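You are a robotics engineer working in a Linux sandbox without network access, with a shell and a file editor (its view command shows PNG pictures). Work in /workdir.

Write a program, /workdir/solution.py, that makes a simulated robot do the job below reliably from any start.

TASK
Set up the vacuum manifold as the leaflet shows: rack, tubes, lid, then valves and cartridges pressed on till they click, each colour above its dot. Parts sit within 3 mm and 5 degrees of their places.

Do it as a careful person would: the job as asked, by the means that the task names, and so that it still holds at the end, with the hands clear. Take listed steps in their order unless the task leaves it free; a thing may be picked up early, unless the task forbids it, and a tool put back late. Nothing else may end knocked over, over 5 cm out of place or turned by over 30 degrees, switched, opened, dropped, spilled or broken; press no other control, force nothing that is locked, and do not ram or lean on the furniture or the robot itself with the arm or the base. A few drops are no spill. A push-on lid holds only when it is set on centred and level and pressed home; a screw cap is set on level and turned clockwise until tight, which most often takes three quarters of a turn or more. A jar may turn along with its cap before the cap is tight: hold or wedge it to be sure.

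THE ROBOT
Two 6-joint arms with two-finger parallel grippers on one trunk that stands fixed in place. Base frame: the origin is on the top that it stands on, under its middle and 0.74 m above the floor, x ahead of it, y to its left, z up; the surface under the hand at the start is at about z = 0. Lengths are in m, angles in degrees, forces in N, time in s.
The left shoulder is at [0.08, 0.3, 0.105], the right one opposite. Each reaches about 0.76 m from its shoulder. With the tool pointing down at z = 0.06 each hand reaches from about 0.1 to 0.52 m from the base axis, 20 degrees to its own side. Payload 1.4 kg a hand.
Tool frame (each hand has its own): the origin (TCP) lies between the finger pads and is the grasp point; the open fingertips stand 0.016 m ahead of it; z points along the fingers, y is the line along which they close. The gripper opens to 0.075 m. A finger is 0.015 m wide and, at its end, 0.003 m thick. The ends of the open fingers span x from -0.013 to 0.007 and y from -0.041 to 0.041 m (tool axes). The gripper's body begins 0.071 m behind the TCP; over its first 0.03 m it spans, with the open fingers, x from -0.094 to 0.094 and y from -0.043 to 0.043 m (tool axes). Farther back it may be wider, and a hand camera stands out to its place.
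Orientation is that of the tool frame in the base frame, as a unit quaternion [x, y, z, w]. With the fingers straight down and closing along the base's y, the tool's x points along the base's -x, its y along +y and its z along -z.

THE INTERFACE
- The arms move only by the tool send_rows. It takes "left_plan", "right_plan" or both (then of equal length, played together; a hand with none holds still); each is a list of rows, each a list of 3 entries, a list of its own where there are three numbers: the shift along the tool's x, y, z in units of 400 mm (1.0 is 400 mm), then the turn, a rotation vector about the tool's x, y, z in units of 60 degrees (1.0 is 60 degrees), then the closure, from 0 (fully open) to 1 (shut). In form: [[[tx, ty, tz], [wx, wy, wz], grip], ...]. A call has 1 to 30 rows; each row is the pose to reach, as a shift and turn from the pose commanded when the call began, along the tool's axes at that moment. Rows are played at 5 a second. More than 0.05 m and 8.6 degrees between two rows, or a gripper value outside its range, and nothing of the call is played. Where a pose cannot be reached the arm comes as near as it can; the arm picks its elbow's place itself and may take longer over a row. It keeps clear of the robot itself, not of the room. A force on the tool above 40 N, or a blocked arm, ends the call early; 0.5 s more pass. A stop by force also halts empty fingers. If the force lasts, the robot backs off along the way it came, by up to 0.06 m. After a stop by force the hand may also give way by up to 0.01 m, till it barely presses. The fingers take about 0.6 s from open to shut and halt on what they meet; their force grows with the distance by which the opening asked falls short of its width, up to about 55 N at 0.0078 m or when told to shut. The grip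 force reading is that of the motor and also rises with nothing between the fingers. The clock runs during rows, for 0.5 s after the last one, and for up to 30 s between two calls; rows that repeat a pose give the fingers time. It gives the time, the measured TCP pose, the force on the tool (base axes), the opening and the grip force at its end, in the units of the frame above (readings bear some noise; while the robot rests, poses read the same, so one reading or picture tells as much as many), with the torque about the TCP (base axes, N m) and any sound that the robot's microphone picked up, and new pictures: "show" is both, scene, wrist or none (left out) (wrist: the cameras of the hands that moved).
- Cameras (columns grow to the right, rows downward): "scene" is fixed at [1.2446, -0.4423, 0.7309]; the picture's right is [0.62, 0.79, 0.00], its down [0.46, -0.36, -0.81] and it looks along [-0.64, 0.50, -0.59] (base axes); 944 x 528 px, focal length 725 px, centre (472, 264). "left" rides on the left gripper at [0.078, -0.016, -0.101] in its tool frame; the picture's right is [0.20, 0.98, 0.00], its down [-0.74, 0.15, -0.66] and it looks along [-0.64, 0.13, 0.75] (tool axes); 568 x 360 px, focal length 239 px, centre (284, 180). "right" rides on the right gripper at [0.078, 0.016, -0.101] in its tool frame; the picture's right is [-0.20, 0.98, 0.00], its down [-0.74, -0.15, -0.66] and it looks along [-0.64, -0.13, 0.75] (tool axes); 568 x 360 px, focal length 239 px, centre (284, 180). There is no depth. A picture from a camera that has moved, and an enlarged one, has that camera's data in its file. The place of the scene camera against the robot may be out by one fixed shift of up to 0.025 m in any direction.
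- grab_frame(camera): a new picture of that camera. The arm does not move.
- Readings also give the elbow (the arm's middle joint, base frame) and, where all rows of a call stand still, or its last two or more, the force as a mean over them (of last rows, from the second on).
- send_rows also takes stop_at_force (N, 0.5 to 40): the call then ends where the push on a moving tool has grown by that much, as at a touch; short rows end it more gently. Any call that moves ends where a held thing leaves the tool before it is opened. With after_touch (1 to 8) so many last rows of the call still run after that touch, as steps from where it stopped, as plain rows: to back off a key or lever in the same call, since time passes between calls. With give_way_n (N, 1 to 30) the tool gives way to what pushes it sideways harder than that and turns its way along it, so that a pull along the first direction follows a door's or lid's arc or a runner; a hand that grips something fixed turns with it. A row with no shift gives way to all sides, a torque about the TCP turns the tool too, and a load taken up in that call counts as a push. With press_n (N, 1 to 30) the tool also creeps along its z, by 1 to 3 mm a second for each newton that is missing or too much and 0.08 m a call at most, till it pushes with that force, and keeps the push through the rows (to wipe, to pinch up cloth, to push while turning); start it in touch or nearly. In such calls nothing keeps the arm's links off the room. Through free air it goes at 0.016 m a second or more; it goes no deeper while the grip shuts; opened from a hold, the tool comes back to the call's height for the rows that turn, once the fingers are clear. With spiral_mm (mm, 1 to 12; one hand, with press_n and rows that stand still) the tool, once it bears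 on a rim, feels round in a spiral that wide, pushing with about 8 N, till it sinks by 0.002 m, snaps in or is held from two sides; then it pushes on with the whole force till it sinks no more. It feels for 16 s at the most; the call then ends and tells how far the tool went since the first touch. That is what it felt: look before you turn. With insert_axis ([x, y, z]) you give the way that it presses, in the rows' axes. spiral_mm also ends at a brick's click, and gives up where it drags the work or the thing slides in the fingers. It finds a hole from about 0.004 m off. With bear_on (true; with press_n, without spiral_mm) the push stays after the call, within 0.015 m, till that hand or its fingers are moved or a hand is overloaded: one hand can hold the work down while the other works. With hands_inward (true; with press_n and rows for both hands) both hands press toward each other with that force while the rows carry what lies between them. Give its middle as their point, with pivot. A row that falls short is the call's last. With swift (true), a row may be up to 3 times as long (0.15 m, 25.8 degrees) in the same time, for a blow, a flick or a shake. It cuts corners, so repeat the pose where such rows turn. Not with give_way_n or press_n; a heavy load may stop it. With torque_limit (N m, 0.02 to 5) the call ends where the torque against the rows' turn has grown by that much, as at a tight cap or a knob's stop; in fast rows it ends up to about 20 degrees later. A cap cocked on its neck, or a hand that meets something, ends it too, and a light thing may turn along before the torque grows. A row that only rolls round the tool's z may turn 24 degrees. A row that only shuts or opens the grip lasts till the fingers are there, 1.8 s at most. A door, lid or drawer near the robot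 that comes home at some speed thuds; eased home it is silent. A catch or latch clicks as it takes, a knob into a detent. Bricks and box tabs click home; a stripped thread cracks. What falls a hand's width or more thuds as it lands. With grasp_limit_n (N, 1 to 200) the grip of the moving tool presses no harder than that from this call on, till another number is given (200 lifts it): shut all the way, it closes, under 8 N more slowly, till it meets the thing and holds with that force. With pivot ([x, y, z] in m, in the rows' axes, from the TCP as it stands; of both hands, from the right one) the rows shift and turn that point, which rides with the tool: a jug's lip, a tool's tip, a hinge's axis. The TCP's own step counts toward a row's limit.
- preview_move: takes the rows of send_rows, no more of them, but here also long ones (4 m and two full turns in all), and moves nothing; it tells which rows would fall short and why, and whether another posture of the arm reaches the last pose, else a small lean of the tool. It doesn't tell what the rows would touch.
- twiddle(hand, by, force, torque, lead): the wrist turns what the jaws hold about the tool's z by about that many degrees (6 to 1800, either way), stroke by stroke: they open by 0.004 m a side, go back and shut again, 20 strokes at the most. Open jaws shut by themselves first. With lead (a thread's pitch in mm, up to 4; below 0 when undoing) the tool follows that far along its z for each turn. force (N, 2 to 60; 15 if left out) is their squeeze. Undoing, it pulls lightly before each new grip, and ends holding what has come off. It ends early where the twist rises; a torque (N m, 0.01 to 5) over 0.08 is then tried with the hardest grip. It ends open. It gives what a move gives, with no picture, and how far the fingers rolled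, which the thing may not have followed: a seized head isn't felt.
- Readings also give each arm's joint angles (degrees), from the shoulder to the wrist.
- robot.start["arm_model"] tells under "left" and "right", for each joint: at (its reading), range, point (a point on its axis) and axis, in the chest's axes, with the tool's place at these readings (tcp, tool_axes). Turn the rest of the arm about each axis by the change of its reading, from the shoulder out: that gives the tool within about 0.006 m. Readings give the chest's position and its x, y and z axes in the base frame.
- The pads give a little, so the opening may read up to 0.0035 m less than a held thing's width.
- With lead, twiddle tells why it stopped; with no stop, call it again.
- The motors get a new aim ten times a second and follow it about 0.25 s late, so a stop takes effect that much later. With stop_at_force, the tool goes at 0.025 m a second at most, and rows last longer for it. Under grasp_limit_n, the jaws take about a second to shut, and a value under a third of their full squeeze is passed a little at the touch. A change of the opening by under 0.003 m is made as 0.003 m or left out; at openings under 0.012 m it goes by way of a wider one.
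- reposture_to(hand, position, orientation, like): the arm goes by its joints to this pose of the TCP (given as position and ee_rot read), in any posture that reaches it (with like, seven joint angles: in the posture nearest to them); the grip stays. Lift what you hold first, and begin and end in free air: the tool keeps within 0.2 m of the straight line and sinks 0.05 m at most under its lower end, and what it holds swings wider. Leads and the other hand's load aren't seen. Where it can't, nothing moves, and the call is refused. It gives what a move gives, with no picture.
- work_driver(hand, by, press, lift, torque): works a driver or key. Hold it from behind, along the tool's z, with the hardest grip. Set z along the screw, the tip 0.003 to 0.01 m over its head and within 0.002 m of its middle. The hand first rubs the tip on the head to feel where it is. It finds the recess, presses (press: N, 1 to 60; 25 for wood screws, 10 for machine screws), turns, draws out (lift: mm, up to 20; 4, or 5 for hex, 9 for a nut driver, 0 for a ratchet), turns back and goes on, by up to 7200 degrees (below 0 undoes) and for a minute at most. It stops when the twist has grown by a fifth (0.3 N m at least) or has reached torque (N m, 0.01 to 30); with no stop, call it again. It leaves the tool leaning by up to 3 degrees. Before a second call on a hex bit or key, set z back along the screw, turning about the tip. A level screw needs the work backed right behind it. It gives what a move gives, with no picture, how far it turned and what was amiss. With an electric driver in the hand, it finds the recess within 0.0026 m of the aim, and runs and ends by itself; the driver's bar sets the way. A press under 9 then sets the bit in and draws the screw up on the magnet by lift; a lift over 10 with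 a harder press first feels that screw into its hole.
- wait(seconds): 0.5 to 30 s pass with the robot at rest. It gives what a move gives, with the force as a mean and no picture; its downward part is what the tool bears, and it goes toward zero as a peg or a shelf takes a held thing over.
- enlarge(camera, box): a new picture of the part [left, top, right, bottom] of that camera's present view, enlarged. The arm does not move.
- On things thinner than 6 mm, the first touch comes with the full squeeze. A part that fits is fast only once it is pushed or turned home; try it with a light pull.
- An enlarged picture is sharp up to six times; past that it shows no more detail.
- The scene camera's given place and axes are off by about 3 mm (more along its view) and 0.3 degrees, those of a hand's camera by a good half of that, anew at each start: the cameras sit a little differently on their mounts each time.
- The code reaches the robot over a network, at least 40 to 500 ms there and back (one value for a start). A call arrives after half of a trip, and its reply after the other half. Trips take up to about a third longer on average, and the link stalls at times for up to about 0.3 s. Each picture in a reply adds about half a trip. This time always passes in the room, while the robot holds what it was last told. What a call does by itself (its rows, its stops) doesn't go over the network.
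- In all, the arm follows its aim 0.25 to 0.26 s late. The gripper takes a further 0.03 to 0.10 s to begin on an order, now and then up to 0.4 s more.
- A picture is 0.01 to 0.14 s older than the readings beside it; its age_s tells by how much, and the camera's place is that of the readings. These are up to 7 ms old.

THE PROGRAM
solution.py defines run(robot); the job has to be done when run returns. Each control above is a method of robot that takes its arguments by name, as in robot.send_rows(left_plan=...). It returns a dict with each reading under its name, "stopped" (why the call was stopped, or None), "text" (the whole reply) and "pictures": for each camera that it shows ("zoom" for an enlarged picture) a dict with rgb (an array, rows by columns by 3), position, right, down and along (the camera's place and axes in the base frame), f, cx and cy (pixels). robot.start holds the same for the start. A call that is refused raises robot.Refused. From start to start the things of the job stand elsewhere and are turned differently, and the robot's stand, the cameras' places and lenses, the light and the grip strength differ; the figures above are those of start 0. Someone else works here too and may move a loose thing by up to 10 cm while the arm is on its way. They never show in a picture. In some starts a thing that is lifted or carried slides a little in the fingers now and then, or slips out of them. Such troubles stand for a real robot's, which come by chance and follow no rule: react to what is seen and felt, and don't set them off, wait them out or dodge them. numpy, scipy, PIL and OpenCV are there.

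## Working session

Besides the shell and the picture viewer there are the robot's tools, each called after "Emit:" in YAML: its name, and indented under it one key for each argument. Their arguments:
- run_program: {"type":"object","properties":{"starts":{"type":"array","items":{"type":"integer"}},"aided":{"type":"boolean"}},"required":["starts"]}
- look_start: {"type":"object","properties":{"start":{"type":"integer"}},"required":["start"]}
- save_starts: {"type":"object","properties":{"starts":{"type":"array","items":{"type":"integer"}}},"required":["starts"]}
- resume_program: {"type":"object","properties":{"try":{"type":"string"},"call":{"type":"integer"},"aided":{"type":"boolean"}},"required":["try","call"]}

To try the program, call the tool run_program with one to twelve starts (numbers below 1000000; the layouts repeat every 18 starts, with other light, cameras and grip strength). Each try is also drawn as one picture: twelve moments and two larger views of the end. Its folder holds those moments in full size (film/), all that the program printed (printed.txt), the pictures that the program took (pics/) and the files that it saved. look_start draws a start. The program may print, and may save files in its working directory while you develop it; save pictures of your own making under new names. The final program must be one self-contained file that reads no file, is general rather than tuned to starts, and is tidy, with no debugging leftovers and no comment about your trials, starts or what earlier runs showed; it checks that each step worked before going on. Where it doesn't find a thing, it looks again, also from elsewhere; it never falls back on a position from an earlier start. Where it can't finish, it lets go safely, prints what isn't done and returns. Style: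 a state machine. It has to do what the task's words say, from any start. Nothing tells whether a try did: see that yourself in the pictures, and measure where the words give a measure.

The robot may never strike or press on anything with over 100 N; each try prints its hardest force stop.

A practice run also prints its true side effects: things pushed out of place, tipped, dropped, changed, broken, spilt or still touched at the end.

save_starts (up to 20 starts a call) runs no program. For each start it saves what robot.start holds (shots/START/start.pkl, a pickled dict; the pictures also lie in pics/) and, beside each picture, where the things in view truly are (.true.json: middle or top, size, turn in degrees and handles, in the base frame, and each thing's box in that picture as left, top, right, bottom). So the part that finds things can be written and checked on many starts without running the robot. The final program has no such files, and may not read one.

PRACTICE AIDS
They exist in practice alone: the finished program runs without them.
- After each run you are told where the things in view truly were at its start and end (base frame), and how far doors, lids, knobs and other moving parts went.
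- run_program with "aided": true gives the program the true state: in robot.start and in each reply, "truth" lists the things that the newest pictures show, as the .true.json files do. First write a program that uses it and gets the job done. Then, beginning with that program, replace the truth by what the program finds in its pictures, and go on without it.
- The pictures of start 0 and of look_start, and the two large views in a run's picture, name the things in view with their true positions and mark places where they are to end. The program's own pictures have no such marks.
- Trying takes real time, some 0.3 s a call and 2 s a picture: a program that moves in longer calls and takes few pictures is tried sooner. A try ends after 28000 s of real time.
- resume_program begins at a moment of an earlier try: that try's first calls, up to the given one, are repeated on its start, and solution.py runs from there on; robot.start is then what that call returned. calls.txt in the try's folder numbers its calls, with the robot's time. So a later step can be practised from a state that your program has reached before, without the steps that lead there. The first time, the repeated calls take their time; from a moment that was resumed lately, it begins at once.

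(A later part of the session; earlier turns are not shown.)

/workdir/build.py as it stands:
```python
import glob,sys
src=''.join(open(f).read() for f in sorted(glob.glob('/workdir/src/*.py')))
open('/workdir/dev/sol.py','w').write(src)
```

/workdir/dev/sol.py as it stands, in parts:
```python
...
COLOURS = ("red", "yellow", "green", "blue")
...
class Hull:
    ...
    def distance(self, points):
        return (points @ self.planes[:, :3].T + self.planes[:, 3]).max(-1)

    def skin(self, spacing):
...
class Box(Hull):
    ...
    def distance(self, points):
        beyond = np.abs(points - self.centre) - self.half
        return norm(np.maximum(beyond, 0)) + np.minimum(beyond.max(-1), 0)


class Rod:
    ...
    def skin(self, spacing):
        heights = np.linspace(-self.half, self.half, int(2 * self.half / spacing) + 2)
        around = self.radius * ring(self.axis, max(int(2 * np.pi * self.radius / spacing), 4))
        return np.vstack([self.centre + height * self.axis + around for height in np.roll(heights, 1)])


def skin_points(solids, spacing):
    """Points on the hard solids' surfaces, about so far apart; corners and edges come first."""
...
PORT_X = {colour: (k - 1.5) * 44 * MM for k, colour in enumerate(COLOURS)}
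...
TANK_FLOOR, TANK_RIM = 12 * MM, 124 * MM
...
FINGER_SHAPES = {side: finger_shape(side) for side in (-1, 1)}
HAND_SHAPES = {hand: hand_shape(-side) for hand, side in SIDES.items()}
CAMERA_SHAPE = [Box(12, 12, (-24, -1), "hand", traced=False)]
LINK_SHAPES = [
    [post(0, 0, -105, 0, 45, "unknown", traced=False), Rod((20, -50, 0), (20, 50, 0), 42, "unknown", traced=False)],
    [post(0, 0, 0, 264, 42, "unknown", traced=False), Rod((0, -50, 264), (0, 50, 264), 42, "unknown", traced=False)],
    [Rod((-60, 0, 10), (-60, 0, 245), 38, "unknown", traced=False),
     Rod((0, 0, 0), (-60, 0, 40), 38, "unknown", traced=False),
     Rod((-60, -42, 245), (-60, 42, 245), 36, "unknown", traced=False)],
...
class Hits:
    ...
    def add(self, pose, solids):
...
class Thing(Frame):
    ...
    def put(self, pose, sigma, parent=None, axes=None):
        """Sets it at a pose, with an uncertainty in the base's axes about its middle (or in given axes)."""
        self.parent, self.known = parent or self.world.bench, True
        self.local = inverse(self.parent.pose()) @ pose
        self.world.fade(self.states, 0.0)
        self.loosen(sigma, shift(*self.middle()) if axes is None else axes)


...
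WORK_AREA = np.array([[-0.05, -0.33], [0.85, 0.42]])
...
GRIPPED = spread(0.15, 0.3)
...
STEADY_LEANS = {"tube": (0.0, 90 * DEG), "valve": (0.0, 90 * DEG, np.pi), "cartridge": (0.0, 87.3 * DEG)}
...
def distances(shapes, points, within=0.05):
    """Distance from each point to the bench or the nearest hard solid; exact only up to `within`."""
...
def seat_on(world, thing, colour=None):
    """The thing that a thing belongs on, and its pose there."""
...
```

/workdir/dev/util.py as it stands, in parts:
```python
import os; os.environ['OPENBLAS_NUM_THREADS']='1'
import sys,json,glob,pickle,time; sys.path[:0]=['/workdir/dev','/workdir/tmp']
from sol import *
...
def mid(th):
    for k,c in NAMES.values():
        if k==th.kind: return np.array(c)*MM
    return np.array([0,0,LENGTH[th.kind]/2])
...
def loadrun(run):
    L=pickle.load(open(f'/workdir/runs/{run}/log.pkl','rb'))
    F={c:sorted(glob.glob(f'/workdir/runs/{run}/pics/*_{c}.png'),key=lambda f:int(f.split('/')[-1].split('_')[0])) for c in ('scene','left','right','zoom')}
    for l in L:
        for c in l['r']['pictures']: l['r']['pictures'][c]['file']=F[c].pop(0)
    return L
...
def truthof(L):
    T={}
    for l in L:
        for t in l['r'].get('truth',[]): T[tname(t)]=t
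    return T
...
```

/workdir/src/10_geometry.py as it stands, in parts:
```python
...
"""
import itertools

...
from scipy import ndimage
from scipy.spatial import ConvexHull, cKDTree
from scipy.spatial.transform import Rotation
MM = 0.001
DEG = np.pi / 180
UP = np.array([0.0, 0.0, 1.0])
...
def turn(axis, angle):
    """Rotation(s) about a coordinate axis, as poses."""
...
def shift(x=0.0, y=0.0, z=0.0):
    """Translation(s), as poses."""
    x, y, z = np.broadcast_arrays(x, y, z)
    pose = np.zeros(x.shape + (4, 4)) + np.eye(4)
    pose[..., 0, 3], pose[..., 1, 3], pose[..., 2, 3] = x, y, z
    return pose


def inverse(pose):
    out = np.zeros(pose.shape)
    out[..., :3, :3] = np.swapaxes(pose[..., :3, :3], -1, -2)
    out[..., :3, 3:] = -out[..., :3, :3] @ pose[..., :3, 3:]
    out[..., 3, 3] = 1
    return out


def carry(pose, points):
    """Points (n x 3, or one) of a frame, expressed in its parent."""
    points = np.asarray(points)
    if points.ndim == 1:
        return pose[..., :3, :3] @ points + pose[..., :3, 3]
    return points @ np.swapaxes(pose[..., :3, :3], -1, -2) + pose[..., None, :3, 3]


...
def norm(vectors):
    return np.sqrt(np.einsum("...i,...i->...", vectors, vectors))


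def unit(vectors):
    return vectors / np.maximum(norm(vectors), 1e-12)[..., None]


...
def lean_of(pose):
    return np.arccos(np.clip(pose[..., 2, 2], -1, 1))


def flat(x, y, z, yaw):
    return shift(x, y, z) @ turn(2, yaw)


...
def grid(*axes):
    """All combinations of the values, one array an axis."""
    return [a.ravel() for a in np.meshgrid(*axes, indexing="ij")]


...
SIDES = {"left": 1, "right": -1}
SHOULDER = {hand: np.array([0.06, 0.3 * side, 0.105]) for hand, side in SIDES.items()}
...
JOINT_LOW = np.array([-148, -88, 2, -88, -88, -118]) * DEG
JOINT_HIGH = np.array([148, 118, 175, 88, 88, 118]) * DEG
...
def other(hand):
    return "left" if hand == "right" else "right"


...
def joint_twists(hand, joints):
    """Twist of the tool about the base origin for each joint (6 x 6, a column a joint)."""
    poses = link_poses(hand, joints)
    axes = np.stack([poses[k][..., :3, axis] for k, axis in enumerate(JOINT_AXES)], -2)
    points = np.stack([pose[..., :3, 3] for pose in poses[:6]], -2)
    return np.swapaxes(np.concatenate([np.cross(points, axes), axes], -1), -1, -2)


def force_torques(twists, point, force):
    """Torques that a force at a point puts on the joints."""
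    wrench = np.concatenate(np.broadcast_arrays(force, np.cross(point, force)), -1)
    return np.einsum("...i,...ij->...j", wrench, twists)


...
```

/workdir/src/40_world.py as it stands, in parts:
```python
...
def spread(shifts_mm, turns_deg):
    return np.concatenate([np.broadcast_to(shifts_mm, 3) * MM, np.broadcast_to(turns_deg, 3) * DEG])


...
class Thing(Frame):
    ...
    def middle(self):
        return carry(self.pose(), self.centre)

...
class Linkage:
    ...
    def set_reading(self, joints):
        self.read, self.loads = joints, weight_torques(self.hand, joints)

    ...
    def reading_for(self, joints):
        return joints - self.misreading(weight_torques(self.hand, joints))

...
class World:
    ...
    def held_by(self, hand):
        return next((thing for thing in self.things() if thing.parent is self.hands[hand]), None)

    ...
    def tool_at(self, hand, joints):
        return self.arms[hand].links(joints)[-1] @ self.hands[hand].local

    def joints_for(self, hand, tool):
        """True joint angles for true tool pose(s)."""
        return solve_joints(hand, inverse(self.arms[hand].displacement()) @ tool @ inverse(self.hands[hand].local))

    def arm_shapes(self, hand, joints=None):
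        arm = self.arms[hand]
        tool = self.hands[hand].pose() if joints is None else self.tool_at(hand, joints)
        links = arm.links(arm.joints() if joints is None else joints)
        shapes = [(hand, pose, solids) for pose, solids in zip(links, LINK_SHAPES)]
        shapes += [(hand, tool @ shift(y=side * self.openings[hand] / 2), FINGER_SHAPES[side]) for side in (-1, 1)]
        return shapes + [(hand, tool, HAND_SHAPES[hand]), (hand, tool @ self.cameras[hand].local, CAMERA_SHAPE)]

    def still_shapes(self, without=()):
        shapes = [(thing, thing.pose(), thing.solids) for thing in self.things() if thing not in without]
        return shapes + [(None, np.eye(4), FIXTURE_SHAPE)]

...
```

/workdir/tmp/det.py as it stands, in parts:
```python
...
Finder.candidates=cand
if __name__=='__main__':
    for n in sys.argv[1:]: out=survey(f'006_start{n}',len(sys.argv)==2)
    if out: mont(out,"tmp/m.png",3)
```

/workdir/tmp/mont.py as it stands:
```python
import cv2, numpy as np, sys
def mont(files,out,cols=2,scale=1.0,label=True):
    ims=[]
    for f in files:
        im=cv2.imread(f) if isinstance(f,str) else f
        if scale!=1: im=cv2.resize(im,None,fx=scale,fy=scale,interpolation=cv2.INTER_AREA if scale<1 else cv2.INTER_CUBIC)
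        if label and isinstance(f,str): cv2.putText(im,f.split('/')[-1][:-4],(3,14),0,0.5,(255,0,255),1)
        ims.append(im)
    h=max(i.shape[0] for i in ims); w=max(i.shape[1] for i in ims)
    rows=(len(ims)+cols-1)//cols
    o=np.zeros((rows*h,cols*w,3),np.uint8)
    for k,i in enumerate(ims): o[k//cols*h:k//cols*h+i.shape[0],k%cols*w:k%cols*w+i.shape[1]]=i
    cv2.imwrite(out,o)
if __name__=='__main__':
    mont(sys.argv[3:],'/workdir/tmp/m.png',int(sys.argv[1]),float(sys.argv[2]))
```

View /workdir/start0/pics/000_scene.png

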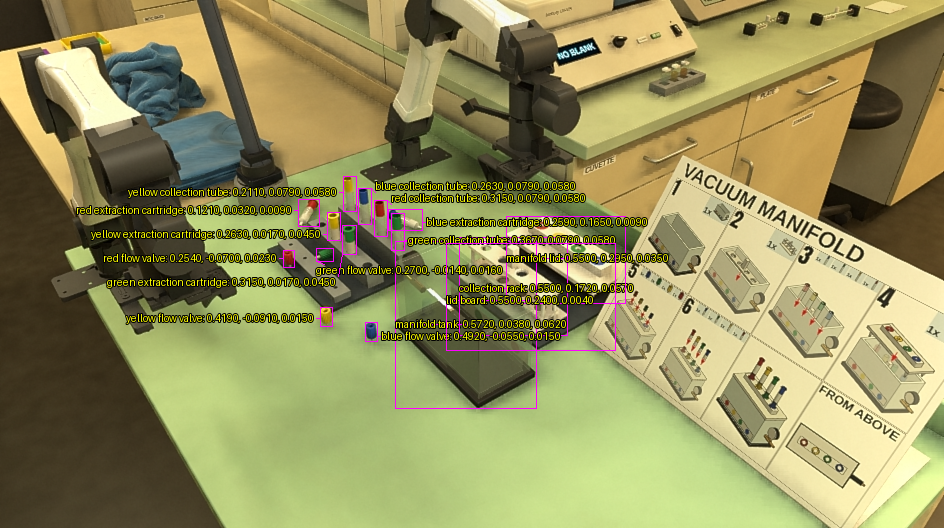

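```bash
cd /workdir; cat tmp/lay.py; python3 tmp/lay.py $(seq 0 17)
```

```text
import json,sys
short={'manifold tank':'TANK','collection rack':'RACK','manifold lid':'LID','lid board':'BOARD'}
for i in map(int,sys.argv[1:]):
    T={}
    for c in ('scene','left','right'):
        for t in json.load(open(f'shots/{i}/pics/000_{c}.true.json'))['things']: T[t['name']]=t
    out=[]
    for n,t in T.items():
        if 'tube' in n and not n.startswith('red') and t['tilt']==0 and t['centre'][2]==0.058: continue
        s=short.get(n) or (n[0]+n.split()[-1][0].upper())
        out.append(f"{s}({round(t['centre'][0]*1000)},{round(t['centre'][1]*1000)},{round(t['centre'][2]*1000)} y{t['yaw']:.0f}"+(f" t{t['tilt']}" if t['tilt'] else '')+")")
    print(i,len(T),' '.join(out))
0 16 TANK(572,38,62 y178) RACK(550,172,57 y0) LID(550,295,35 y0) rT(315,79,58 y0) rV(254,-70,23 y129) rC(121,32,9 y-137 t87) yV(419,-91,15 y-178) yC(263,17,45 y0) gV(270,-14,16 y-1 t90) gC(315,17,45 y0) bV(492,-55,15 y156) bC(259,165,9 y-76 t87) BOARD(550,240,4 y0)
1 16 TANK(590,1,62 y-6) RACK(515,132,57 y178) LID(548,361,31 y-1 t7) rT(316,82,58 y0) rV(264,-42,27 y0) rC(347,-117,9 y-55 t88) yV(396,-119,8 y136 t90) yC(264,20,45 y0) gV(243,-98,15 y-78) gC(316,20,45 y0) bV(151,143,15 y-114) bC(257,223,9 y-68 t87) BOARD(550,240,4 y0)
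2 16 TANK(662,-51,62 y3) RACK(600,143,57 y109) LID(525,338,31 y172 t7) rT(316,82,58 y0) rV(280,-10,16 y4 t90) rC(123,56,9 y36 t87) yV(346,-101,8 y4 t90) yC(264,20,45 y0) gV(237,-89,15 y2) gC(316,20,45 y0) bV(334,262,15 y144) bC(152,102,9 y6 t87) BOARD(554,222,4 y-3)
3 16 TANK(637,49,62 y-2) RACK(550,172,57 y0) LID(440,329,31 y153 t3) rT(316,82,58 y0) rV(295,-88,15 y177) rC(131,139,9 y-21 t87) yV(346,-10,16 y174 t90) yC(264,20,45 y0) gV(212,-42,27 y0) gC(316,20,45 y0) bV(153,81,8 y-89 t90) bC(231,-124,9 y-2 t87) BOARD(550,240,4 y0)
4 16 TANK(605,26,62 y11) RACK(550,172,57 y0) LID(220,289,27 y-67) rT(316,82,58 y0) rV(270,-67,23 y104) rC(455,85,9 y-13 t87) yV(351,-9,23 y-126) yC(235,-11,21 y91 t77) gV(306,-85,15 y-51) gC(249,51,17 y86 t88) bV(159,43,15 y37) bC(375,-128,9 y-33 t87) BOARD(550,240,4 y0)
5 16 TANK(620,-28,62 y35) RACK(550,172,57 y0) LID(535,338,35 y16) rT(305,93,58 y0) rV(264,-111,8 y-21 t90) rC(141,-37,9 y-140 t87) yV(421,-54,15 y67) yC(253,31,45 y0) gV(207,-113,15 y161) gC(305,31,45 y0) bV(163,121,15 y25) bC(405,176,9 y150 t88) BOARD(550,240,4 y0)
6 16 TANK(629,9,62 y3) RACK(556,145,57 y-13) LID(514,315,31 y168 t3) rT(317,80,58 y0) rV(209,-72,23 y-139) rC(314,250,9 y57 t87) yV(363,-88,15 y-17) yC(265,17,45 y0) gV(280,-108,15 y68) gC(317,18,45 y0) bV(428,-120,15 y-180) bC(126,122,9 y-66 t87) BOARD(553,229,4 y-3)
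7 16 TANK(470,0,62 y0) RACK(459,147,57 y29) LID(470,322,35 y164) rT(216,82,58 y0) rV(190,-96,15 y67) rC(285,173,9 y-101 t88) yV(261,-105,15 y137) yC(126,44,17 y-91 t88) gV(167,-8,23 y-168) gC(216,20,45 y0) bV(320,106,15 y-96) bC(21,115,9 y65 t87) BOARD(450,240,4 y0)
8 16 TANK(613,-28,62 y110) RACK(550,172,57 y0) LID(531,315,35 y167) rT(316,82,58 y0) rV(264,-42,27 y0) rC(197,154,9 y-154 t87) yV(385,-97,15 y118) yC(264,20,45 y0) gV(308,-66,23 y43) gC(316,20,45 y0) bV(395,226,15 y25) bC(346,271,9 y-139 t87) BOARD(550,240,4 y0)
9 16 TANK(628,17,62 y2) RACK(550,172,57 y0) LID(427,331,31 y159 t3) rT(316,82,58 y0) rV(272,-100,8 y89 t90) rC(291,205,9 y178 t87) yV(410,-66,15 y137) yC(264,20,45 y0) gV(291,-85,9 y41 t96) gC(298,-12,22 y-63 t76) bV(412,149,15 y90) bC(213,201,9 y-132 t87) BOARD(550,240,4 y0)
10 16 TANK(570,0,62 y0) RACK(579,174,57 y124) LID(209,289,27 y74) rT(316,82,58 y0) rV(244,-68,23 y68) rC(173,-130,9 y-45 t87) yV(408,-45,9 y99 t98) yC(264,20,45 y0) gV(220,-100,15 y-169) gC(316,20,45 y0) bV(469,-99,15 y45) bC(431,71,9 y177 t88) BOARD(540,243,4 y-1)
11 16 TANK(605,-32,62 y-100) RACK(550,172,57 y0) LID(474,358,31 y175 t7) rT(316,82,58 y0) rV(243,-10,16 y180 t90) rC(470,70,9 y-168 t87) yV(435,-92,15 y172) yC(264,20,45 y0) gV(286,-97,15 y-82) gC(316,20,45 y0) bV(483,-119,15 y-35) bC(203,184,9 y35 t87) BOARD(550,240,4 y0)
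12 16 TANK(590,-49,62 y175) RACK(550,172,57 y0) LID(550,295,35 y0) rT(316,82,58 y0) rV(216,-105,15 y-24) rC(609,74,9 y20 t87) yV(369,-7,23 y-45) yC(264,20,45 y0) gV(265,-116,8 y1 t90) gC(280,44,17 y91 t88) bV(168,76,15 y-131) bC(389,152,9 y-111 t87) BOARD(550,240,4 y0)
13 16 TANK(584,2,62 y2) RACK(543,153,57 y-162) LID(385,338,31 y175 t3) rT(316,82,58 y0) rV(261,-73,23 y-3) rC(116,55,9 y166 t87) yV(433,-29,8 y106 t90) yC(264,20,45 y0) gV(219,-13,23 y43) gC(316,20,45 y0) bV(359,224,15 y-48) bC(158,-122,9 y151 t87) BOARD(536,259,4 y3)
14 16 TANK(632,-30,62 y-8) RACK(550,172,57 y0) LID(550,295,35 y0) rT(304,88,58 y4) rV(193,-89,8 y51 t90) rC(406,33,9 y4 t88) yV(365,-76,15 y175) yC(235,-36,28 y168 t90) gV(224,-114,15 y-51) gC(308,26,45 y4) bV(277,210,15 y84) bC(118,4,9 y4 t87) BOARD(550,240,4 y0)
15 16 TANK(629,2,62 y6) RACK(532,143,57 y-170) LID(542,341,35 y-158) rT(316,82,58 y0) rV(255,-98,15 y-49) rC(154,16,9 y-174 t87) yV(432,-56,15 y-67) yC(264,20,45 y0) gV(308,-101,15 y61) gC(316,20,45 y0) bV(308,240,15 y-117) bC(151,-101,9 y-94 t87) BOARD(550,240,4 y0)
16 16 TANK(590,7,62 y-6) RACK(573,135,57 y176) LID(500,326,31 y149 t3) rT(316,82,58 y0) rV(293,-99,15 y1) rC(439,-108,9 y94 t87) yV(337,-93,15 y135) yC(264,20,45 y0) gV(199,-118,8 y176 t90) gC(316,20,45 y0) bV(416,43,15 y-17) bC(123,66,9 y-35 t88) BOARD(550,240,4 y0)
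17 16 TANK(613,44,62 y4) RACK(545,172,57 y-1) LID(446,298,31 y178 t3) rT(316,82,58 y0) rV(276,-93,15 y-87) rC(207,-126,9 y142 t87) yV(431,-25,8 y-91 t90) yC(264,20,45 y0) gV(212,-42,27 y0) gC(316,20,45 y0) bV(292,222,15 y-141) bC(158,-117,9 y-24 t87) BOARD(546,240,4 y-1)
```

```bash
cd /workdir; ls runs/006_start18 runs/006_start18/pics; python3 tmp/mont.py 3 1 runs/006_start18/pics/*_left.png runs/006_start18/pics/*_right.png; cat runs/006_start18/calls.txt; python3 - <<'E'
import pickle
L=pickle.load(open('/workdir/runs/006_start18/log.pkl','rb'))
print(L[3]['r']['text'])
E
```

```text
runs/006_start18:
calls.txt
film
film.png
log.pkl
pics
printed.txt
solution.py

runs/006_start18/pics:
000_left.json
000_left.png
000_right.json
000_right.png
000_scene.json
000_scene.png
003_left.json
003_left.png
003_right.json
003_right.png
003_scene.json
003_scene.png
004_zoom.json
004_zoom.png
005_left.json
005_left.png
005_right.json
005_right.png
005_scene.json
005_scene.png
006_zoom.json
006_zoom.png
1 1.2 s reposture_to
2 2.6 s reposture_to
3 6.7 s send_rows
4 7.2 s enlarge
5 9.2 s send_rows
6 9.7 s enlarge
time_s: 6.7
left_position: [0.2965, 0.1553, 0.2325]
left_ee_rot: [0.656, -0.651, 0.34, 0.174]
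left_wrist_force: [1.7, 0.6, 2.1]
left_mean force: [2.18, -0.02, 1.78]
left_wrist_torque: [0.07, -0.07, 0.0]
left_gripper_width: 0.0749
left_grip_force: 0.0
left_joint angles: [0.1, -19.4, 0.0, 114.6, 67.5, 47.8, 97.3]
left_elbow: [-0.008, 0.2999, 0.3539]
right_position: [0.2974, -0.1556, 0.2331]
right_ee_rot: [0.656, 0.651, 0.341, -0.174]
right_wrist_force: [2.7, -0.1, 0.7]
right_mean force: [1.67, 0.03, 1.73]
right_wrist_torque: [-0.08, -0.03, 0.0]
right_gripper_width: 0.0749
right_grip_force: 0.1
right_joint angles: [0.1, -19.2, 0.0, 114.4, 67.4, 47.8, 97.3]
right_elbow: [-0.007, -0.2999, 0.354]
left joints allow a turn about the tool's z of: [230.0, -10.0]
right joints allow a turn about the tool's z of: [10.0, -230.0]
chest position: [0.0, 0.0001, 0.1049]
chest axes: [[1.0, 0.0, 0.0], [0.0, 1.0, 0.0], [0.0, 0.0, 1.0]]
```

View /workdir/tmp/m.png

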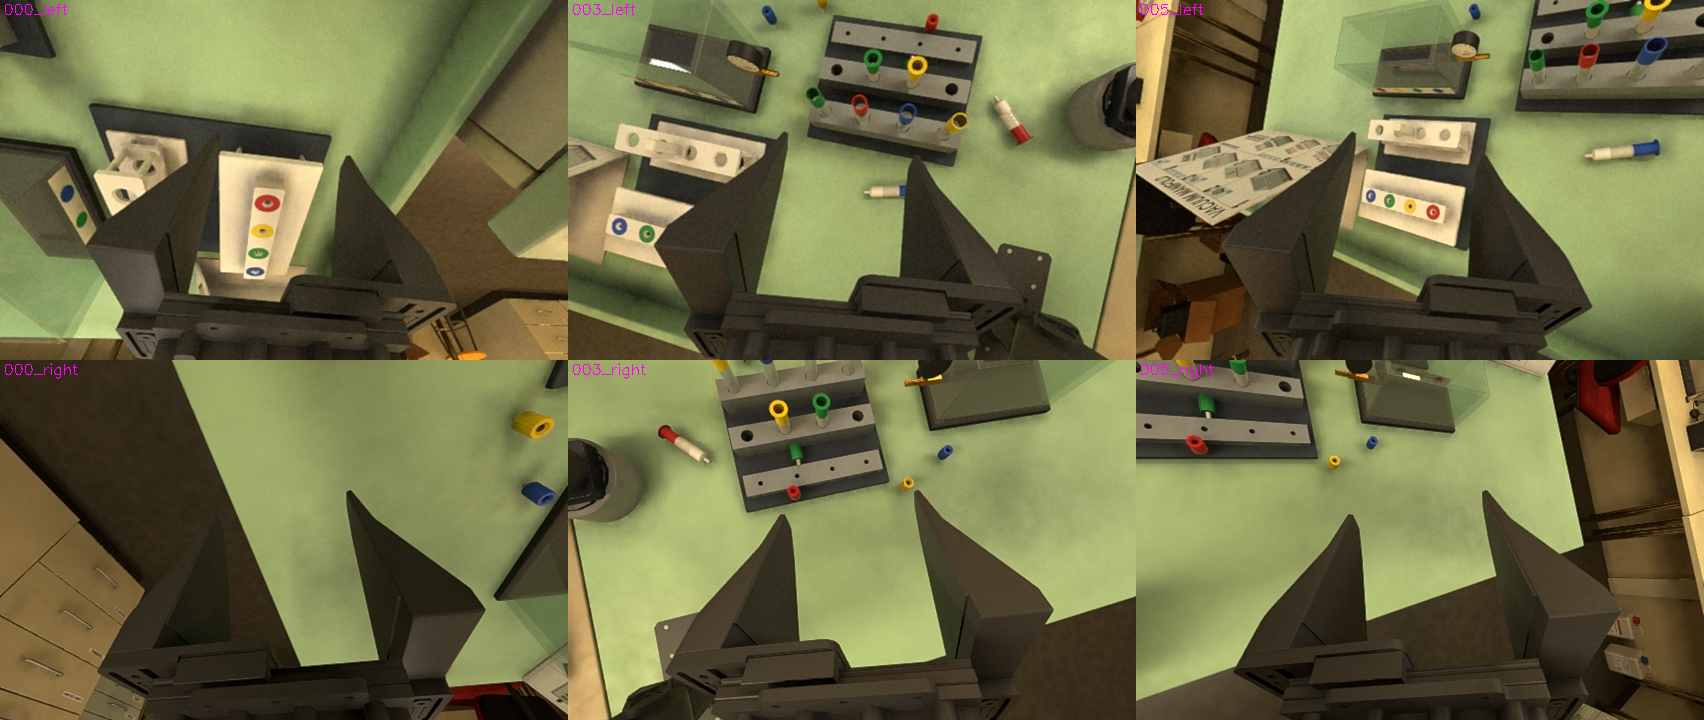

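```bash
cd /workdir; cat > src/60_plan.py <<'E'


# ---------------------------------------------------------------------------------------------
# Free space and paths
# ---------------------------------------------------------------------------------------------

def probe(solids, spacings_mm, margin_mm=None):
    """Points on solids, each with the distance that it has to keep; by default that grows from the fingertip."""
    points = np.vstack([skin_points([solid], spacing * MM) for solid, spacing in zip(solids, spacings_mm)])
    margins = 0.8 * MM + 0.035 * norm(points - 18 * MM * UP) if margin_mm is None else np.full(len(points), margin_mm * MM)
    return points.astype(np.float32), margins.astype(np.float32)


FINGER_PROBES = {side: probe(solids, (5, 11, 14)) for side, solids in FINGER_SHAPES.items()}
HAND_PROBES = {hand: probe(solids, (17, 19, 11)) for hand, solids in HAND_SHAPES.items()}
CAMERA_PROBE = probe(CAMERA_SHAPE, (12,), 5)
LINK_PROBES = {k: probe(LINK_SHAPES[k], (32, 32, 32), 10) for k in (2, 3)}
GRAZE = -2 * MM
ROOMY = 16 * MM


def joint_margin(joints):
    """Distance to the nearest end of a joint's range; negative for a pose out of reach."""
    return np.nan_to_num(np.minimum(joints - JOINT_LOW, JOINT_HIGH - joints).min(-1), nan=-1.0)


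class Room:
    """Distances to a set of shapes: coarse ones from a lattice, and exact ones where it matters."""

    CELL, FAR = 10 * MM, 50 * MM
    LOW, HIGH = np.array([-0.35, -0.8, -0.05]), np.array([1.1, 0.8, 0.75])

    def __init__(self, world, shapes):
        self.world, self.shapes = world, shapes + [world.arm_shapes(hand)[0] for hand in SIDES]
        axes = [np.arange(low, high, self.CELL) for low, high in zip(self.LOW, self.HIGH)]
        self.field = np.tile(np.minimum(axes[2], self.FAR).astype(np.float32), (len(axes[0]), len(axes[1]), 1))
        for _, pose, solids in self.shapes:
            for solid in (solid for solid in solids if solid.hard):
                ends = carry(pose, solid.centre)[:, None] + np.array([-1, 1]) * (solid.reach + self.FAR)
                window = tuple(slice(*np.searchsorted(axis, end)) for axis, end in zip(axes, ends))
                points = np.stack(grid(*[axis[part] for axis, part in zip(axes, window)]), -1)
                block = self.field[window]
                np.minimum(block, solid.distance(carry(inverse(pose), points)).reshape(block.shape), out=block)

    def least_gap(self, probes, enough):
        """For each pose of the probes, each given as (poses, points, margins): the least room to spare."""
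        least, slack = np.full(len(probes[0][0]), enough), 0.87 * self.CELL
        for poses, points, margins in probes:
            alive = np.flatnonzero(least > 3 * GRAZE)
            for part in np.array_split(alive, len(alive) * len(points) // 200000 + 1):
                placed = carry(poses[part].astype(np.float32), points)
                cells = (placed / self.CELL + np.float32(0.5 - self.LOW / self.CELL)).astype(np.int32)
                gaps = self.field.flat[np.ravel_multi_index(np.moveaxis(cells, -1, 0), self.field.shape, "clip")] - margins
                bound = least[part] = np.minimum(least[part], gaps.min(1) + slack)
                row, column = np.nonzero((gaps - slack < bound[:, None]) & (bound[:, None] > 3 * GRAZE))
                if len(row):
                    exact = distances(self.shapes, placed[row, column], enough + margins.max())
                    np.minimum.at(least, part[row], exact - margins[column])
        return least

    def clearance(self, hand, joints, opening, enough, held=None):
        """The room that an arm has to spare at each of some postures; exact up to `enough`."""
        links = self.world.arms[hand].links(joints)
        tool = links[-1] @ self.world.hands[hand].local
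        probes = [(tool @ self.world.cameras[hand].local, *CAMERA_PROBE), (tool, *HAND_PROBES[hand])]
        probes += [(tool @ shift(y=side * opening / 2), *FINGER_PROBES[side]) for side in (-1, 1)]
        probes += [(links[k], *points) for k, points in LINK_PROBES.items()]
        if held:
            probes.append((tool @ held.local, held.skin, 0.03 * norm(carry(held.local, held.skin))))
        return self.least_gap(probes, enough)


def travel(first, second):
    """About how far an arm's parts move between postures."""
    return norm((second - first) * (0.5, 0.5, 0.4, 0.25, 0.2, 0.12))


def find_path(world, hand, goal, random):
    """Postures that lead from the present one to a goal, straight in the joints; None if there are none."""
    held, opening = world.held_by(hand), world.openings[hand]
    room = Room(world, world.still_shapes([held]) + world.arm_shapes(other(hand)))
    ends = np.array([world.arms[hand].joints(), goal])
    at_ends = room.clearance(hand, ends, opening, ROOMY, held)

    def free(joints):
        needed = (at_ends + 0.1 * travel(ends, joints[:, None])).min(1)
        return room.clearance(hand, joints, opening, ROOMY, held) > np.minimum(needed, ROOMY) - 1.5 * MM

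    def passable(first, second):
        return free(np.linspace(first, second, int(travel(first, second) / (8 * MM)) + 2)).all()

    if passable(*ends):
        return [goal]
    tools = world.tool_at(hand, ends)
    back, up = grid((0, 0.05, 0.12), (0.02, 0.06, 0.12, 0.2))
    offsets = up[:, None, None] * UP - back[:, None, None] * unit((tools[:, :3, 3] - SHOULDER[hand]) * (1, 1, 0))
    raised = world.joints_for(hand, shift(*np.moveaxis(offsets, -1, 0)) @ tools).reshape(-1, 6)
    drawn = ends[0] + random.integers(3, size=(90, 1)) / 2 * (ends[1] - ends[0])
    drawn += random.normal((0, -20, 0, -5, 0, 0), (15, 15, 20, 25, 20, 20), drawn.shape) * DEG * random.uniform(0.2, 1.3, (90, 1))
    vias = np.vstack([raised, drawn])
    vias = vias[joint_margin(vias) > 3 * DEG]
    nodes = np.vstack([ends, vias[free(vias)]])
    lengths, checked = travel(nodes[:, None], nodes) + 0.08, set()
    while len(checked) < 400:
        before = dijkstra(lengths, indices=1, return_predecessors=True)[1]
        if before[0] < 0:
            break
        route = [0]
        while route[-1] != 1:
            route.append(before[route[-1]])
        for leg in itertools.pairwise(route):
            if leg not in checked and not passable(*nodes[list(leg)]):
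                lengths[leg] = lengths[leg[::-1]] = np.inf
            checked.add(leg)
        if np.isfinite(lengths[route[:-1], route[1:]]).all():
            return list(nodes[route[1:]])
    return None


# ---------------------------------------------------------------------------------------------
# Grasps
# ---------------------------------------------------------------------------------------------

STIFFNESS = np.array([80.0, 80.0, 80.0, 10.0, 10.0, 10.0])
PUSH_FITS = ("valve", "cartridge")
FULL_PUSH = 26.0
ENTRY = {"rack": 126 * MM, "tube": 120 * MM, "lid": 42 * MM, "valve": 22 * MM, "cartridge": 22 * MM}
LIFT = 52 * MM
STAND_OFF = 45 * MM
REGRASP_COST = 2.0

Grips = collections.namedtuple("Grips", "tools widths costs")
Stance = collections.namedtuple("Stance", "hand pose tool width opening way lift cost")


def risk(clearance):
    return 2 * np.exp(-np.maximum(clearance, 2 * GRAZE) / (1.5 * MM))


def untwisted(thing, pose):
    """The pose with a round part's turn about its own axis, which means nothing, set by a rule."""
    if not thing.colour:
        return pose
    heading, lean = np.arctan2(pose[1, 2], pose[0, 2]), lean_of(pose)
    spin = -heading * np.sign(np.cos(lean)) if np.sin(lean) < 0.5 else 0.0
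    return flat(*pose[:3, 3], heading) @ turn(1, lean) @ turn(2, spin)


def spins_of(thing, pose):
    """The turns about its own axis that leave a thing as it is."""
    if not thing.colour:
        return np.array([0.0, np.pi])[:2 if thing.kind == "rack" else 1]
    if np.sin(lean_of(pose)) < 0.5:
        return np.arange(0, 360, 10) * DEG
    return np.add.outer((0, 180), (0, -7, 7, -15, 15, -25, 25)).ravel() * DEG


def grips_on(world, hand, thing):
    """Poses of the tool in a thing's frame at which the pads, and nothing else, touch it."""
    slants = (0, 20, 35, 42, 48, 54, 60, 67, 75, 82, 90)
    if thing.colour:
        slants += (105, 120, 135, 160, 180, -20, -40, -60, -90, -120)
    spots = {  # heading, place along the heading, height, width, cost
        "rack": [(heading, 0, z, width, cost) for heading, width, cost in ((0, 12, 0), (90, 16, 0.2)) for z in (84, 91)],
        "lid": [(heading, x, 46.5, 28, -x / 50) for heading in (0, 180) for x in (0, -20, -40)],
        "tube": [(0, 0, 93, 16, 0), (0, 0, 84, 16, 0), (0, 0, 55, 16, 0.5)],
        "valve": [(0, 0, 20, 16, 0), (0, 0, 24, 16, 0.2)],
        "cartridge": [(0, 0, 26, 15.5, 0), (0, 0, 42, 15.5, 0.1), (0, 0, 56, 15.5, 0.3), (0, 0, 3.5, 4.4, 1)]}[thing.kind]
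    spot, slant, depth = grid(np.arange(len(spots)), slants, (5, 11, 13))
    heading, along, height, width, cost = np.array(spots)[spot].T
    tools = (turn(2, heading * DEG) @ shift(along * MM, 0, height * MM) @ turn(1, np.pi - slant * DEG)
             @ shift(2 * MM, 0, -depth * MM))
    aloft = shift(z=1.0)
    shape, placed = [(thing, aloft, thing.solids)], aloft @ tools
    fits = distances(shape, carry(placed @ shift(y=(width / 2 + 2) * MM), FINGER_PROBES[1][0])).min(1) > 1.2 * MM
    fits &= distances(shape, carry(placed, HAND_PROBES[hand][0])).min(1) > 6 * MM
    fits &= distances(shape, carry(placed @ world.cameras[hand].local, CAMERA_PROBE[0])).min(1) > 8 * MM
    return Grips(tools[fits], width[fits] * MM, (cost + np.interp(depth, (5, 11, 13), (0, 0.2, 0.6)))[fits])


class Stances:
    """The ways in which a hand can hold a thing at some poses, come and go; each with a cost."""

    def __init__(self, room, hand, poses, spins, grips, lifts, spare, push=0.0, gaps_mm=(9, 5.5, 3)):
        self.room, self.hand, self.poses, self.grips, self.spare = room, hand, poses, grips, spare
        pose, grip, spin = grid(np.arange(len(poses)), np.arange(len(grips.tools)), spins)
        tool = poses[pose] @ turn(2, spin) @ grips.tools[grip]
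        joints, lift = room.world.joints_for(hand, tool), np.broadcast_to(lifts, len(poses))[pose]
        margin = np.minimum(joint_margin(joints), joint_margin(room.world.joints_for(hand, shift(z=lift) @ tool)))
        cost = grips.costs[grip] / 2 + np.exp(-margin / (10 * DEG)) + 2 * tool[:, 2, 1] ** 2 + 0.1 * norm(joints[:, 4:]) ** 2
        if push:
            give = force_torques(joint_twists(hand, joints), tool[:, :3, 3], -push * UP) / STIFFNESS
            margin, cost = np.minimum(margin, joint_margin(joints + give) + spare), cost + 2 * np.abs(give[:, 4])
        self.columns = dict(pose=pose, grip=grip, spin=spin, tool=tool, joints=joints, lift=lift, cost=cost,
                            width=grips.widths[grip])
        self.keep((margin > spare) & (tool[:, 2, 2] < 0.1))
        self.keep(self.gap_at(np.zeros(3), self["width"] + 4 * MM, 0.0) > GRAZE)
        self.keep(self.gap_at(self["lift"][:, None] / 2 * UP, self["width"] + 8 * MM, 0.0) > GRAZE)
        self.choose_openings(np.array(gaps_mm) * MM)
        self.choose_ways()

    def __getitem__(self, name):
        return self.columns[name]

    def keep(self, rows):
        self.columns = {name: column[rows] for name, column in self.columns.items()}

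    def gap_at(self, offset, opening, enough, rows=slice(None)):
        """The room to spare with the tools shifted; very little where that is out of reach."""
        joints = self.room.world.joints_for(self.hand, shift(*offset.T) @ self["tool"][rows])
        gaps, reached = np.full(len(joints), -1.0), joint_margin(joints) > self.spare / 2
        gaps[reached] = self.room.clearance(self.hand, joints[reached], opening[reached], enough)
        return gaps

    def choose_openings(self, gaps):
        risks = np.array([risk(self.gap_at(4 * MM * UP, self["width"] + 2 * gap, 4 * MM)) + risk(gap) for gap in gaps])
        self.columns.update(opening=self["width"] + 2 * gaps[risks.argmin(0)], cost=self["cost"] + risks.min(0))

    def choose_ways(self):
        """The open hand comes and goes from above or, where that is tight, more along its fingers."""
        way, least = np.zeros((len(self["cost"]), 3)), np.full(len(self["cost"]), -1.0)
        for share in (0.0, 0.5, 0.9):
            rows = np.flatnonzero(least < 2.9 * MM)
            offset = STAND_OFF * unit((1 - share) * UP - share * self["tool"][rows, :3, 2])
            gaps = np.min([self.gap_at(part * offset, self["opening"][rows], 3 * MM, rows) for part in (0.3, 0.65, 1)], 0)
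            better = gaps > least[rows]
            way[rows[better]], least[rows[better]] = offset[better], gaps[better]
        self.columns.update(way=way, cost=self["cost"] + risk(least) - risk(3 * MM))
        self.keep(least > GRAZE)

    def least_by(self, name, extra=0.0):
        """The least cost for each pose or for each grip."""
        out = np.full(len(self.poses if name == "pose" else self.grips.tools), np.inf)
        np.minimum.at(out, self[name], self["cost"] + extra)
        return out

    def best(self, extra=0.0):
        """The cheapest stance, in a list that is empty if there is none."""
        costs = self["cost"] + extra
        return [Stance(self.hand, self.poses[self["pose"][k]] @ turn(2, self["spin"][k]),
                       *[self[name][k] for name in ("tool", "width", "opening", "way", "lift")], costs[k])
                for k in np.argsort(costs)[:1] if np.isfinite(costs[k])]


def cheapest(stances):
    return min(stances, key=lambda stance: stance.cost, default=None)


class Errand:
    """How to get a thing to its seat.  Where no one grip serves at both ends, the thing is laid down
    on the bench between, and taken anew by either hand."""

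    SPARE = 6 * DEG

    def __init__(self, world, thing, random):
        self.world, self.thing, self.random = world, thing, random
        self.grips = {hand: grips_on(world, hand, thing) for hand in SIDES}
        self.seating = {hand: self.at_seat(hand, self.grips[hand], self.SPARE).least_by("grip") for hand in SIDES}

    def at_seat(self, hand, grips, spare):
        """Stances at the seat.  What goes down into the tank may be let go a little above it."""
        thing = self.thing
        holder, seat = seat_on(self.world, thing)
        seat = untwisted(thing, holder.pose() @ seat)
        drops = np.array([0, 6, 12, 20, 30, 42] if thing.kind in ("rack", "tube") else [0]) * MM
        room = Room(self.world, self.world.still_shapes([thing]) + [(thing, seat, thing.solids)])
        stances = Stances(room, hand, shift(z=drops) @ seat, spins_of(thing, seat), grips, ENTRY[thing.kind] - drops,
                          spare, FULL_PUSH * (thing.kind in PUSH_FITS))
        stances["cost"][:] += 50 * drops[stances["pose"]]
        return stances

    def resting_poses(self, room):
        thing, count = self.thing, 3000
        poses = flat(*self.random.uniform((0.1, -0.28), (0.6, 0.36), (count, 2)).T, 0.0,
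                     self.random.uniform(-np.pi, np.pi, count))
        poses = poses @ turn(1, STEADY_LEANS[thing.kind][1] if thing.colour else 0.0)
        poses[:, 2, 3] -= carry(poses[0], thing.skin)[:, 2].min()
        outline = carry(poses, thing.skin[ConvexHull(thing.skin).vertices])
        standing = room.field[:, :, np.searchsorted(np.arange(room.LOW[2], 1, room.CELL), 0.005):][..., :12] < 6 * MM
        open_bench = ndimage.distance_transform_edt(~standing.any(2), room.CELL)
        spots = carry(poses, thing.skin[::max(len(thing.skin) // 80, 1)])[..., :2]
        free = open_bench[tuple(np.moveaxis(np.rint((spots - room.LOW[:2]) / room.CELL).astype(int), -1, 0))].min(1)
        good = (free > (45 if thing.colour else 22) * MM) & (outline[..., 1].min(1) > WORK_AREA[0, 1] + (0.08 if thing.colour else 0.02))
        return poses[good][:150 if thing.colour else 400]

    @functools.cached_property
    def rests(self):
        """Poses on the bench, the cost from each of them to the seat, and that from each grip by way of them."""
        room = Room(self.world, self.world.still_shapes([self.thing]))
        poses = self.resting_poses(room)
        stances = {hand: self.at_rest(room, hand, poses, self.grips[hand], self.SPARE) for hand in SIDES}
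        onward = self.seating
        for _ in range(3):
            values = REGRASP_COST + np.min([s.least_by("pose", onward[hand][s["grip"]]) for hand, s in stances.items()], 0)
            onward = {hand: np.minimum(self.seating[hand], s.least_by("grip", values[s["pose"]]))
                      for hand, s in stances.items()}
        return poses, values, onward

    def at_rest(self, room, hand, poses, grips, spare):
        return Stances(room, hand, poses, (0.0, np.pi)[:1 + (self.thing.kind != "lid")], grips, LIFT / 2, spare, gaps_mm=(9,))

    def pick_up(self, shuffle=0.0):
        """The stance for taking the thing where it is, or None.  With `shuffle`, another than the best may come."""
        thing, pose = self.thing, untwisted(self.thing, self.thing.pose())
        room, lowest = Room(self.world, self.world.still_shapes()), carry(pose, thing.skin)[:, 2].min()
        in_tank = (np.abs(carry(inverse(self.world.tank.pose()), thing.middle())[:2]) < (0.1, 0.045)).all()
        lift = max(TANK_RIM + 12 * MM - lowest, LIFT / 2) if in_tank else LIFT
        stances = [Stances(room, hand, pose[None], spins_of(thing, pose), self.grips[hand], lift, self.SPARE) for hand in SIDES]

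        def best(onward):
            return cheapest(stance for s in stances for stance in s.best(
                onward[s.hand][s["grip"]] + shuffle * self.random.random(len(s["grip"]))))

        direct = best(self.seating)
        return direct if direct and direct.cost < REGRASP_COST + 1.2 else best(self.rests[2])

    def put_down(self, hand):
        """With the thing in a hand: the next stance or None, and whether that is at the seat."""
        thing, world = self.thing, self.world
        grip = Grips(inverse(thing.local)[None], np.array([world.openings[hand] + 1.5 * MM]), np.zeros(1))
        direct = cheapest(self.at_seat(hand, grip, self.SPARE / 2).best())
        if direct and direct.cost < REGRASP_COST + 1.2:
            return direct, True
        poses, values, _ = self.rests
        stances = self.at_rest(Room(world, world.still_shapes([thing])), hand, poses, grip, self.SPARE / 2)
        aside = cheapest(stances.best(np.minimum(values, 50)[stances["pose"]]))
        return (direct, True) if direct and (not aside or direct.cost < aside.cost + 1) else (aside, False)
E
sed -i 's/^import itertools/import collections\nimport functools\nimport itertools/; s/^from scipy.spatial import ConvexHull, cKDTree/from scipy.sparse.csgraph import dijkstra\nfrom scipy.spatial import ConvexHull, cKDTree/' src/10_geometry.py
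python3 build.py
cat > tmp/plan.py <<'E'
import sys; sys.path.insert(0,'/workdir/dev')
from util import *
PARK=np.array([25,-25,100,70,0,0])*DEG
def setq(w,h,q):
    a=w.arms[h]; a.set_reading(a.reading_for(q))
def slant(s):
    G=inverse(s.pose)@s.tool; return np.arctan2(-G[2,0],-G[2,2])/DEG
def go(w,h,tool,rnd):
    q=w.joints_for(h,tool) if tool.ndim==2 else tool
    p=find_path(w,h,q,rnd); setq(w,h,q); return 'X' if p is None else str(len(p))
def sim(n,verbose):
    w=pickle.load(open(f'tmp/w{n}.pkl','rb')); rnd=np.random.default_rng(0)
    T=truthof(loadrun(f'006_start{n}'))
    for th in w.everything:
        if not th.known and th.name in T:
            t=T[th.name]; th.put(flat(*t['centre'],t['yaw']*DEG)@shift(*-mid(th)),spread(1,1))
    P={h:PARK*[s,1,1,1,s,s] for h,s in SIDES.items()}
    for h in SIDES: setq(w,h,P[h])
    far=sorted(COLOURS,key=lambda c:-norm(carry(w.tank.pose(),(PORT_X[c],0,0))))
    order=[w.rack]+[w.parts['tube',c] for c in far]+[w.lid]+[w.parts[k,c] for k in PUSH_FITS for c in far]
    out=[]; t0=time.time()
    for th in order:
        t1=time.time(); e=Errand(w,th,rnd); s=(th.colour[0]+th.kind[0].upper() if th.colour else th.kind)+':'
        for k in range(4):
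            a=e.pick_up()
            if a is None: s+='NOPICK'; break
            h=a.hand; w.openings[h]=a.opening
            p=go(w,h,shift(*a.way)@a.tool,rnd); setq(w,h,w.joints_for(h,a.tool)); w.openings[h]=a.width-.0015
            th.put(th.pose(),GRIPPED,w.hands[h]); setq(w,h,w.joints_for(h,shift(z=a.lift)@a.tool))
            b,seat=e.put_down(h)
            if b is None: s+='NOPUT'; break
            p+=go(w,h,shift(z=b.lift)@b.tool,rnd); w.openings[h]=b.opening
            th.put(b.pose,GRIPPED); setq(w,h,w.joints_for(h,shift(*b.way)@b.tool)); p+=go(w,h,P[h],rnd)
            s+='%s%.0f(%.1f %s)'%(h[0].upper(),slant(a),a.cost,p)+('d%.0f'%((ENTRY[th.kind]-b.lift)/MM) if seat and ENTRY[th.kind]-b.lift>.001 else '')
            if verbose: print(th.name,h,'slant %.0f'%slant(a),(inverse(a.pose)@a.tool)[:3,3]*1000,w.joints_for(h,a.tool).__truediv__(DEG).round(),a.opening,(a.way*1000).round(),'->',(b.pose[:3,3]*1000).round(),(w.joints_for(h,b.tool)/DEG).round(),b.opening,'%.1f %.1f'%(a.cost,b.cost),'%.1fs'%(time.time()-t1))
            if seat: break
        hd,st=seat_on(w,th); th.put(hd.pose()@st,GRIPPED,hd); out.append(s)
        for h in SIDES: setq(w,h,P[h])
    print(n,n%18,'%.0fs'%(time.time()-t0),' '.join(out),flush=True)
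if __name__=='__main__':
    for n in sys.argv[1:]: sim(int(n),len(sys.argv)==2)
E
python3 tmp/plan.py 18
```

```text
rack left slant 54 [-5.22 -0.   85.32] [-18.  19. 104.   5. -15. -11.] 0.030000000000000002 [ 0.  0. 45.] -> [599.  40.  42.] [-31.  40.  64.  26. -23. -18.] 0.030000000000000002 2.0 1.9 1.4s
red tube right slant 75 [-5.35  0.   92.36] [ 53.   5. 140. -39.  -7.  -1.] 0.034 [ 0.  0. 45.] -> [665.  38.  36.] [ 26.  50.  64.  -8. -13.  -4.] 0.034 1.3 1.2 3.1s
yellow tube left slant 60 [-5.33  0.   93.77] [-67. -44. 155.  12. -23. -14.] 0.034 [ 0.  0. 45.] -> [621.  39.  28.] [-21.  39.  72.  11.  17.  10.] 0.034 1.1 0.8 3.4s
green tube left slant 54 [-5.22 -0.   94.32] [-33. -10. 134.   3.   6.   4.] 0.034 [ 0.  0. 45.] -> [577.  40.  16.] [-33.  36.  75.  21. -26. -20.] 0.027 0.4 0.3 3.5s
blue tube left slant 48 [-5.05 -0.   94.86] [-45. -27. 141.  19.   4.   3.] 0.034 [ 0.  0. 45.] -> [533.  42.  22.] [-34.  31.  78.  30. -25. -24.] 0.034 0.7 0.6 3.8s
lid left slant 48 [-9.51  0.   52.37] [ -0.  19. 109.   5.  -1.  -0.] 0.046 [ 0.  0. 45.] -> [ 327. -210.    0.] [-69.  43.  72.  26. -29. -31.] 0.046 6.5 6.2 2.6s
lid right slant 0 [-2.  -0.  57.5] [ 13.  11. 109.  61.  -0.  40.] 0.046 [ 0.  0. 45.] -> [ 324. -200.    0.] [  29.    1.  120.   60.   -0. -109.] 0.046 4.1 3.5 3.6s
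lid left slant 60 [10.53  0.   50.27] [-68.  31. 101.  -9. -22. -14.] 0.046 [ 0.  0. 45.] -> [599.  40.  97.] [-32.  34.  73.  17. -26. -16.] 0.046 0.5 0.2 4.6s
yellow valve left slant 54 [-10.07   0.    24.85] [-58.  38.  88.  18. -43. -43.] 0.034 [ 0.  0. 45.] -> [621.  39. 142.] [-25.  41.  55.  31.   1.   0.] 0.034 0.7 0.2 1.9s
blue valve right slant 54 [-5.22  0.   25.32] [ 29.  23. 117. -13.  -1.  -0.] 0.034 [ 0.  0. 45.] -> [533.  42. 142.] [36. 32. 69. 25. -0.  0.] 0.034 0.5 0.2 2.1s
red cartridge right slant 90 [-11.   0.  24.] [ 82.  21. 104.  53.  -3. -51.] 0.0335 [ 0.  0. 45.] -> [665.  38. 163.] [ 22.  46.  71. -27. -28.   0.] 0.0335 0.7 0.2 2.1s
blue cartridge left slant 67 [-12.75   0.    45.24] [-57. -12. 146.  41. -18. 109.] 0.0335 [ 0.  0. 45.] -> [533.  42. 163.] [-28.  11.  97.   4.   1.   0.] 0.0335 1.8 0.2 1.9s
18 0 41s rack:L54(2.0 121)d30 rT:R75(1.3 121)d20 yT:L60(1.1 121)d12 gT:L54(0.4 121) bT:L48(0.7 121)d6 lid:L48(6.5 131)R0(4.1 111)L60(0.5 121) rV:NOPUT yV:L54(0.7 221) gV:NOPUT bV:R54(0.5 121) rC:R90(0.7 122) yC:NOPUT gC:NOPUT bC:L67(1.8 122)
```

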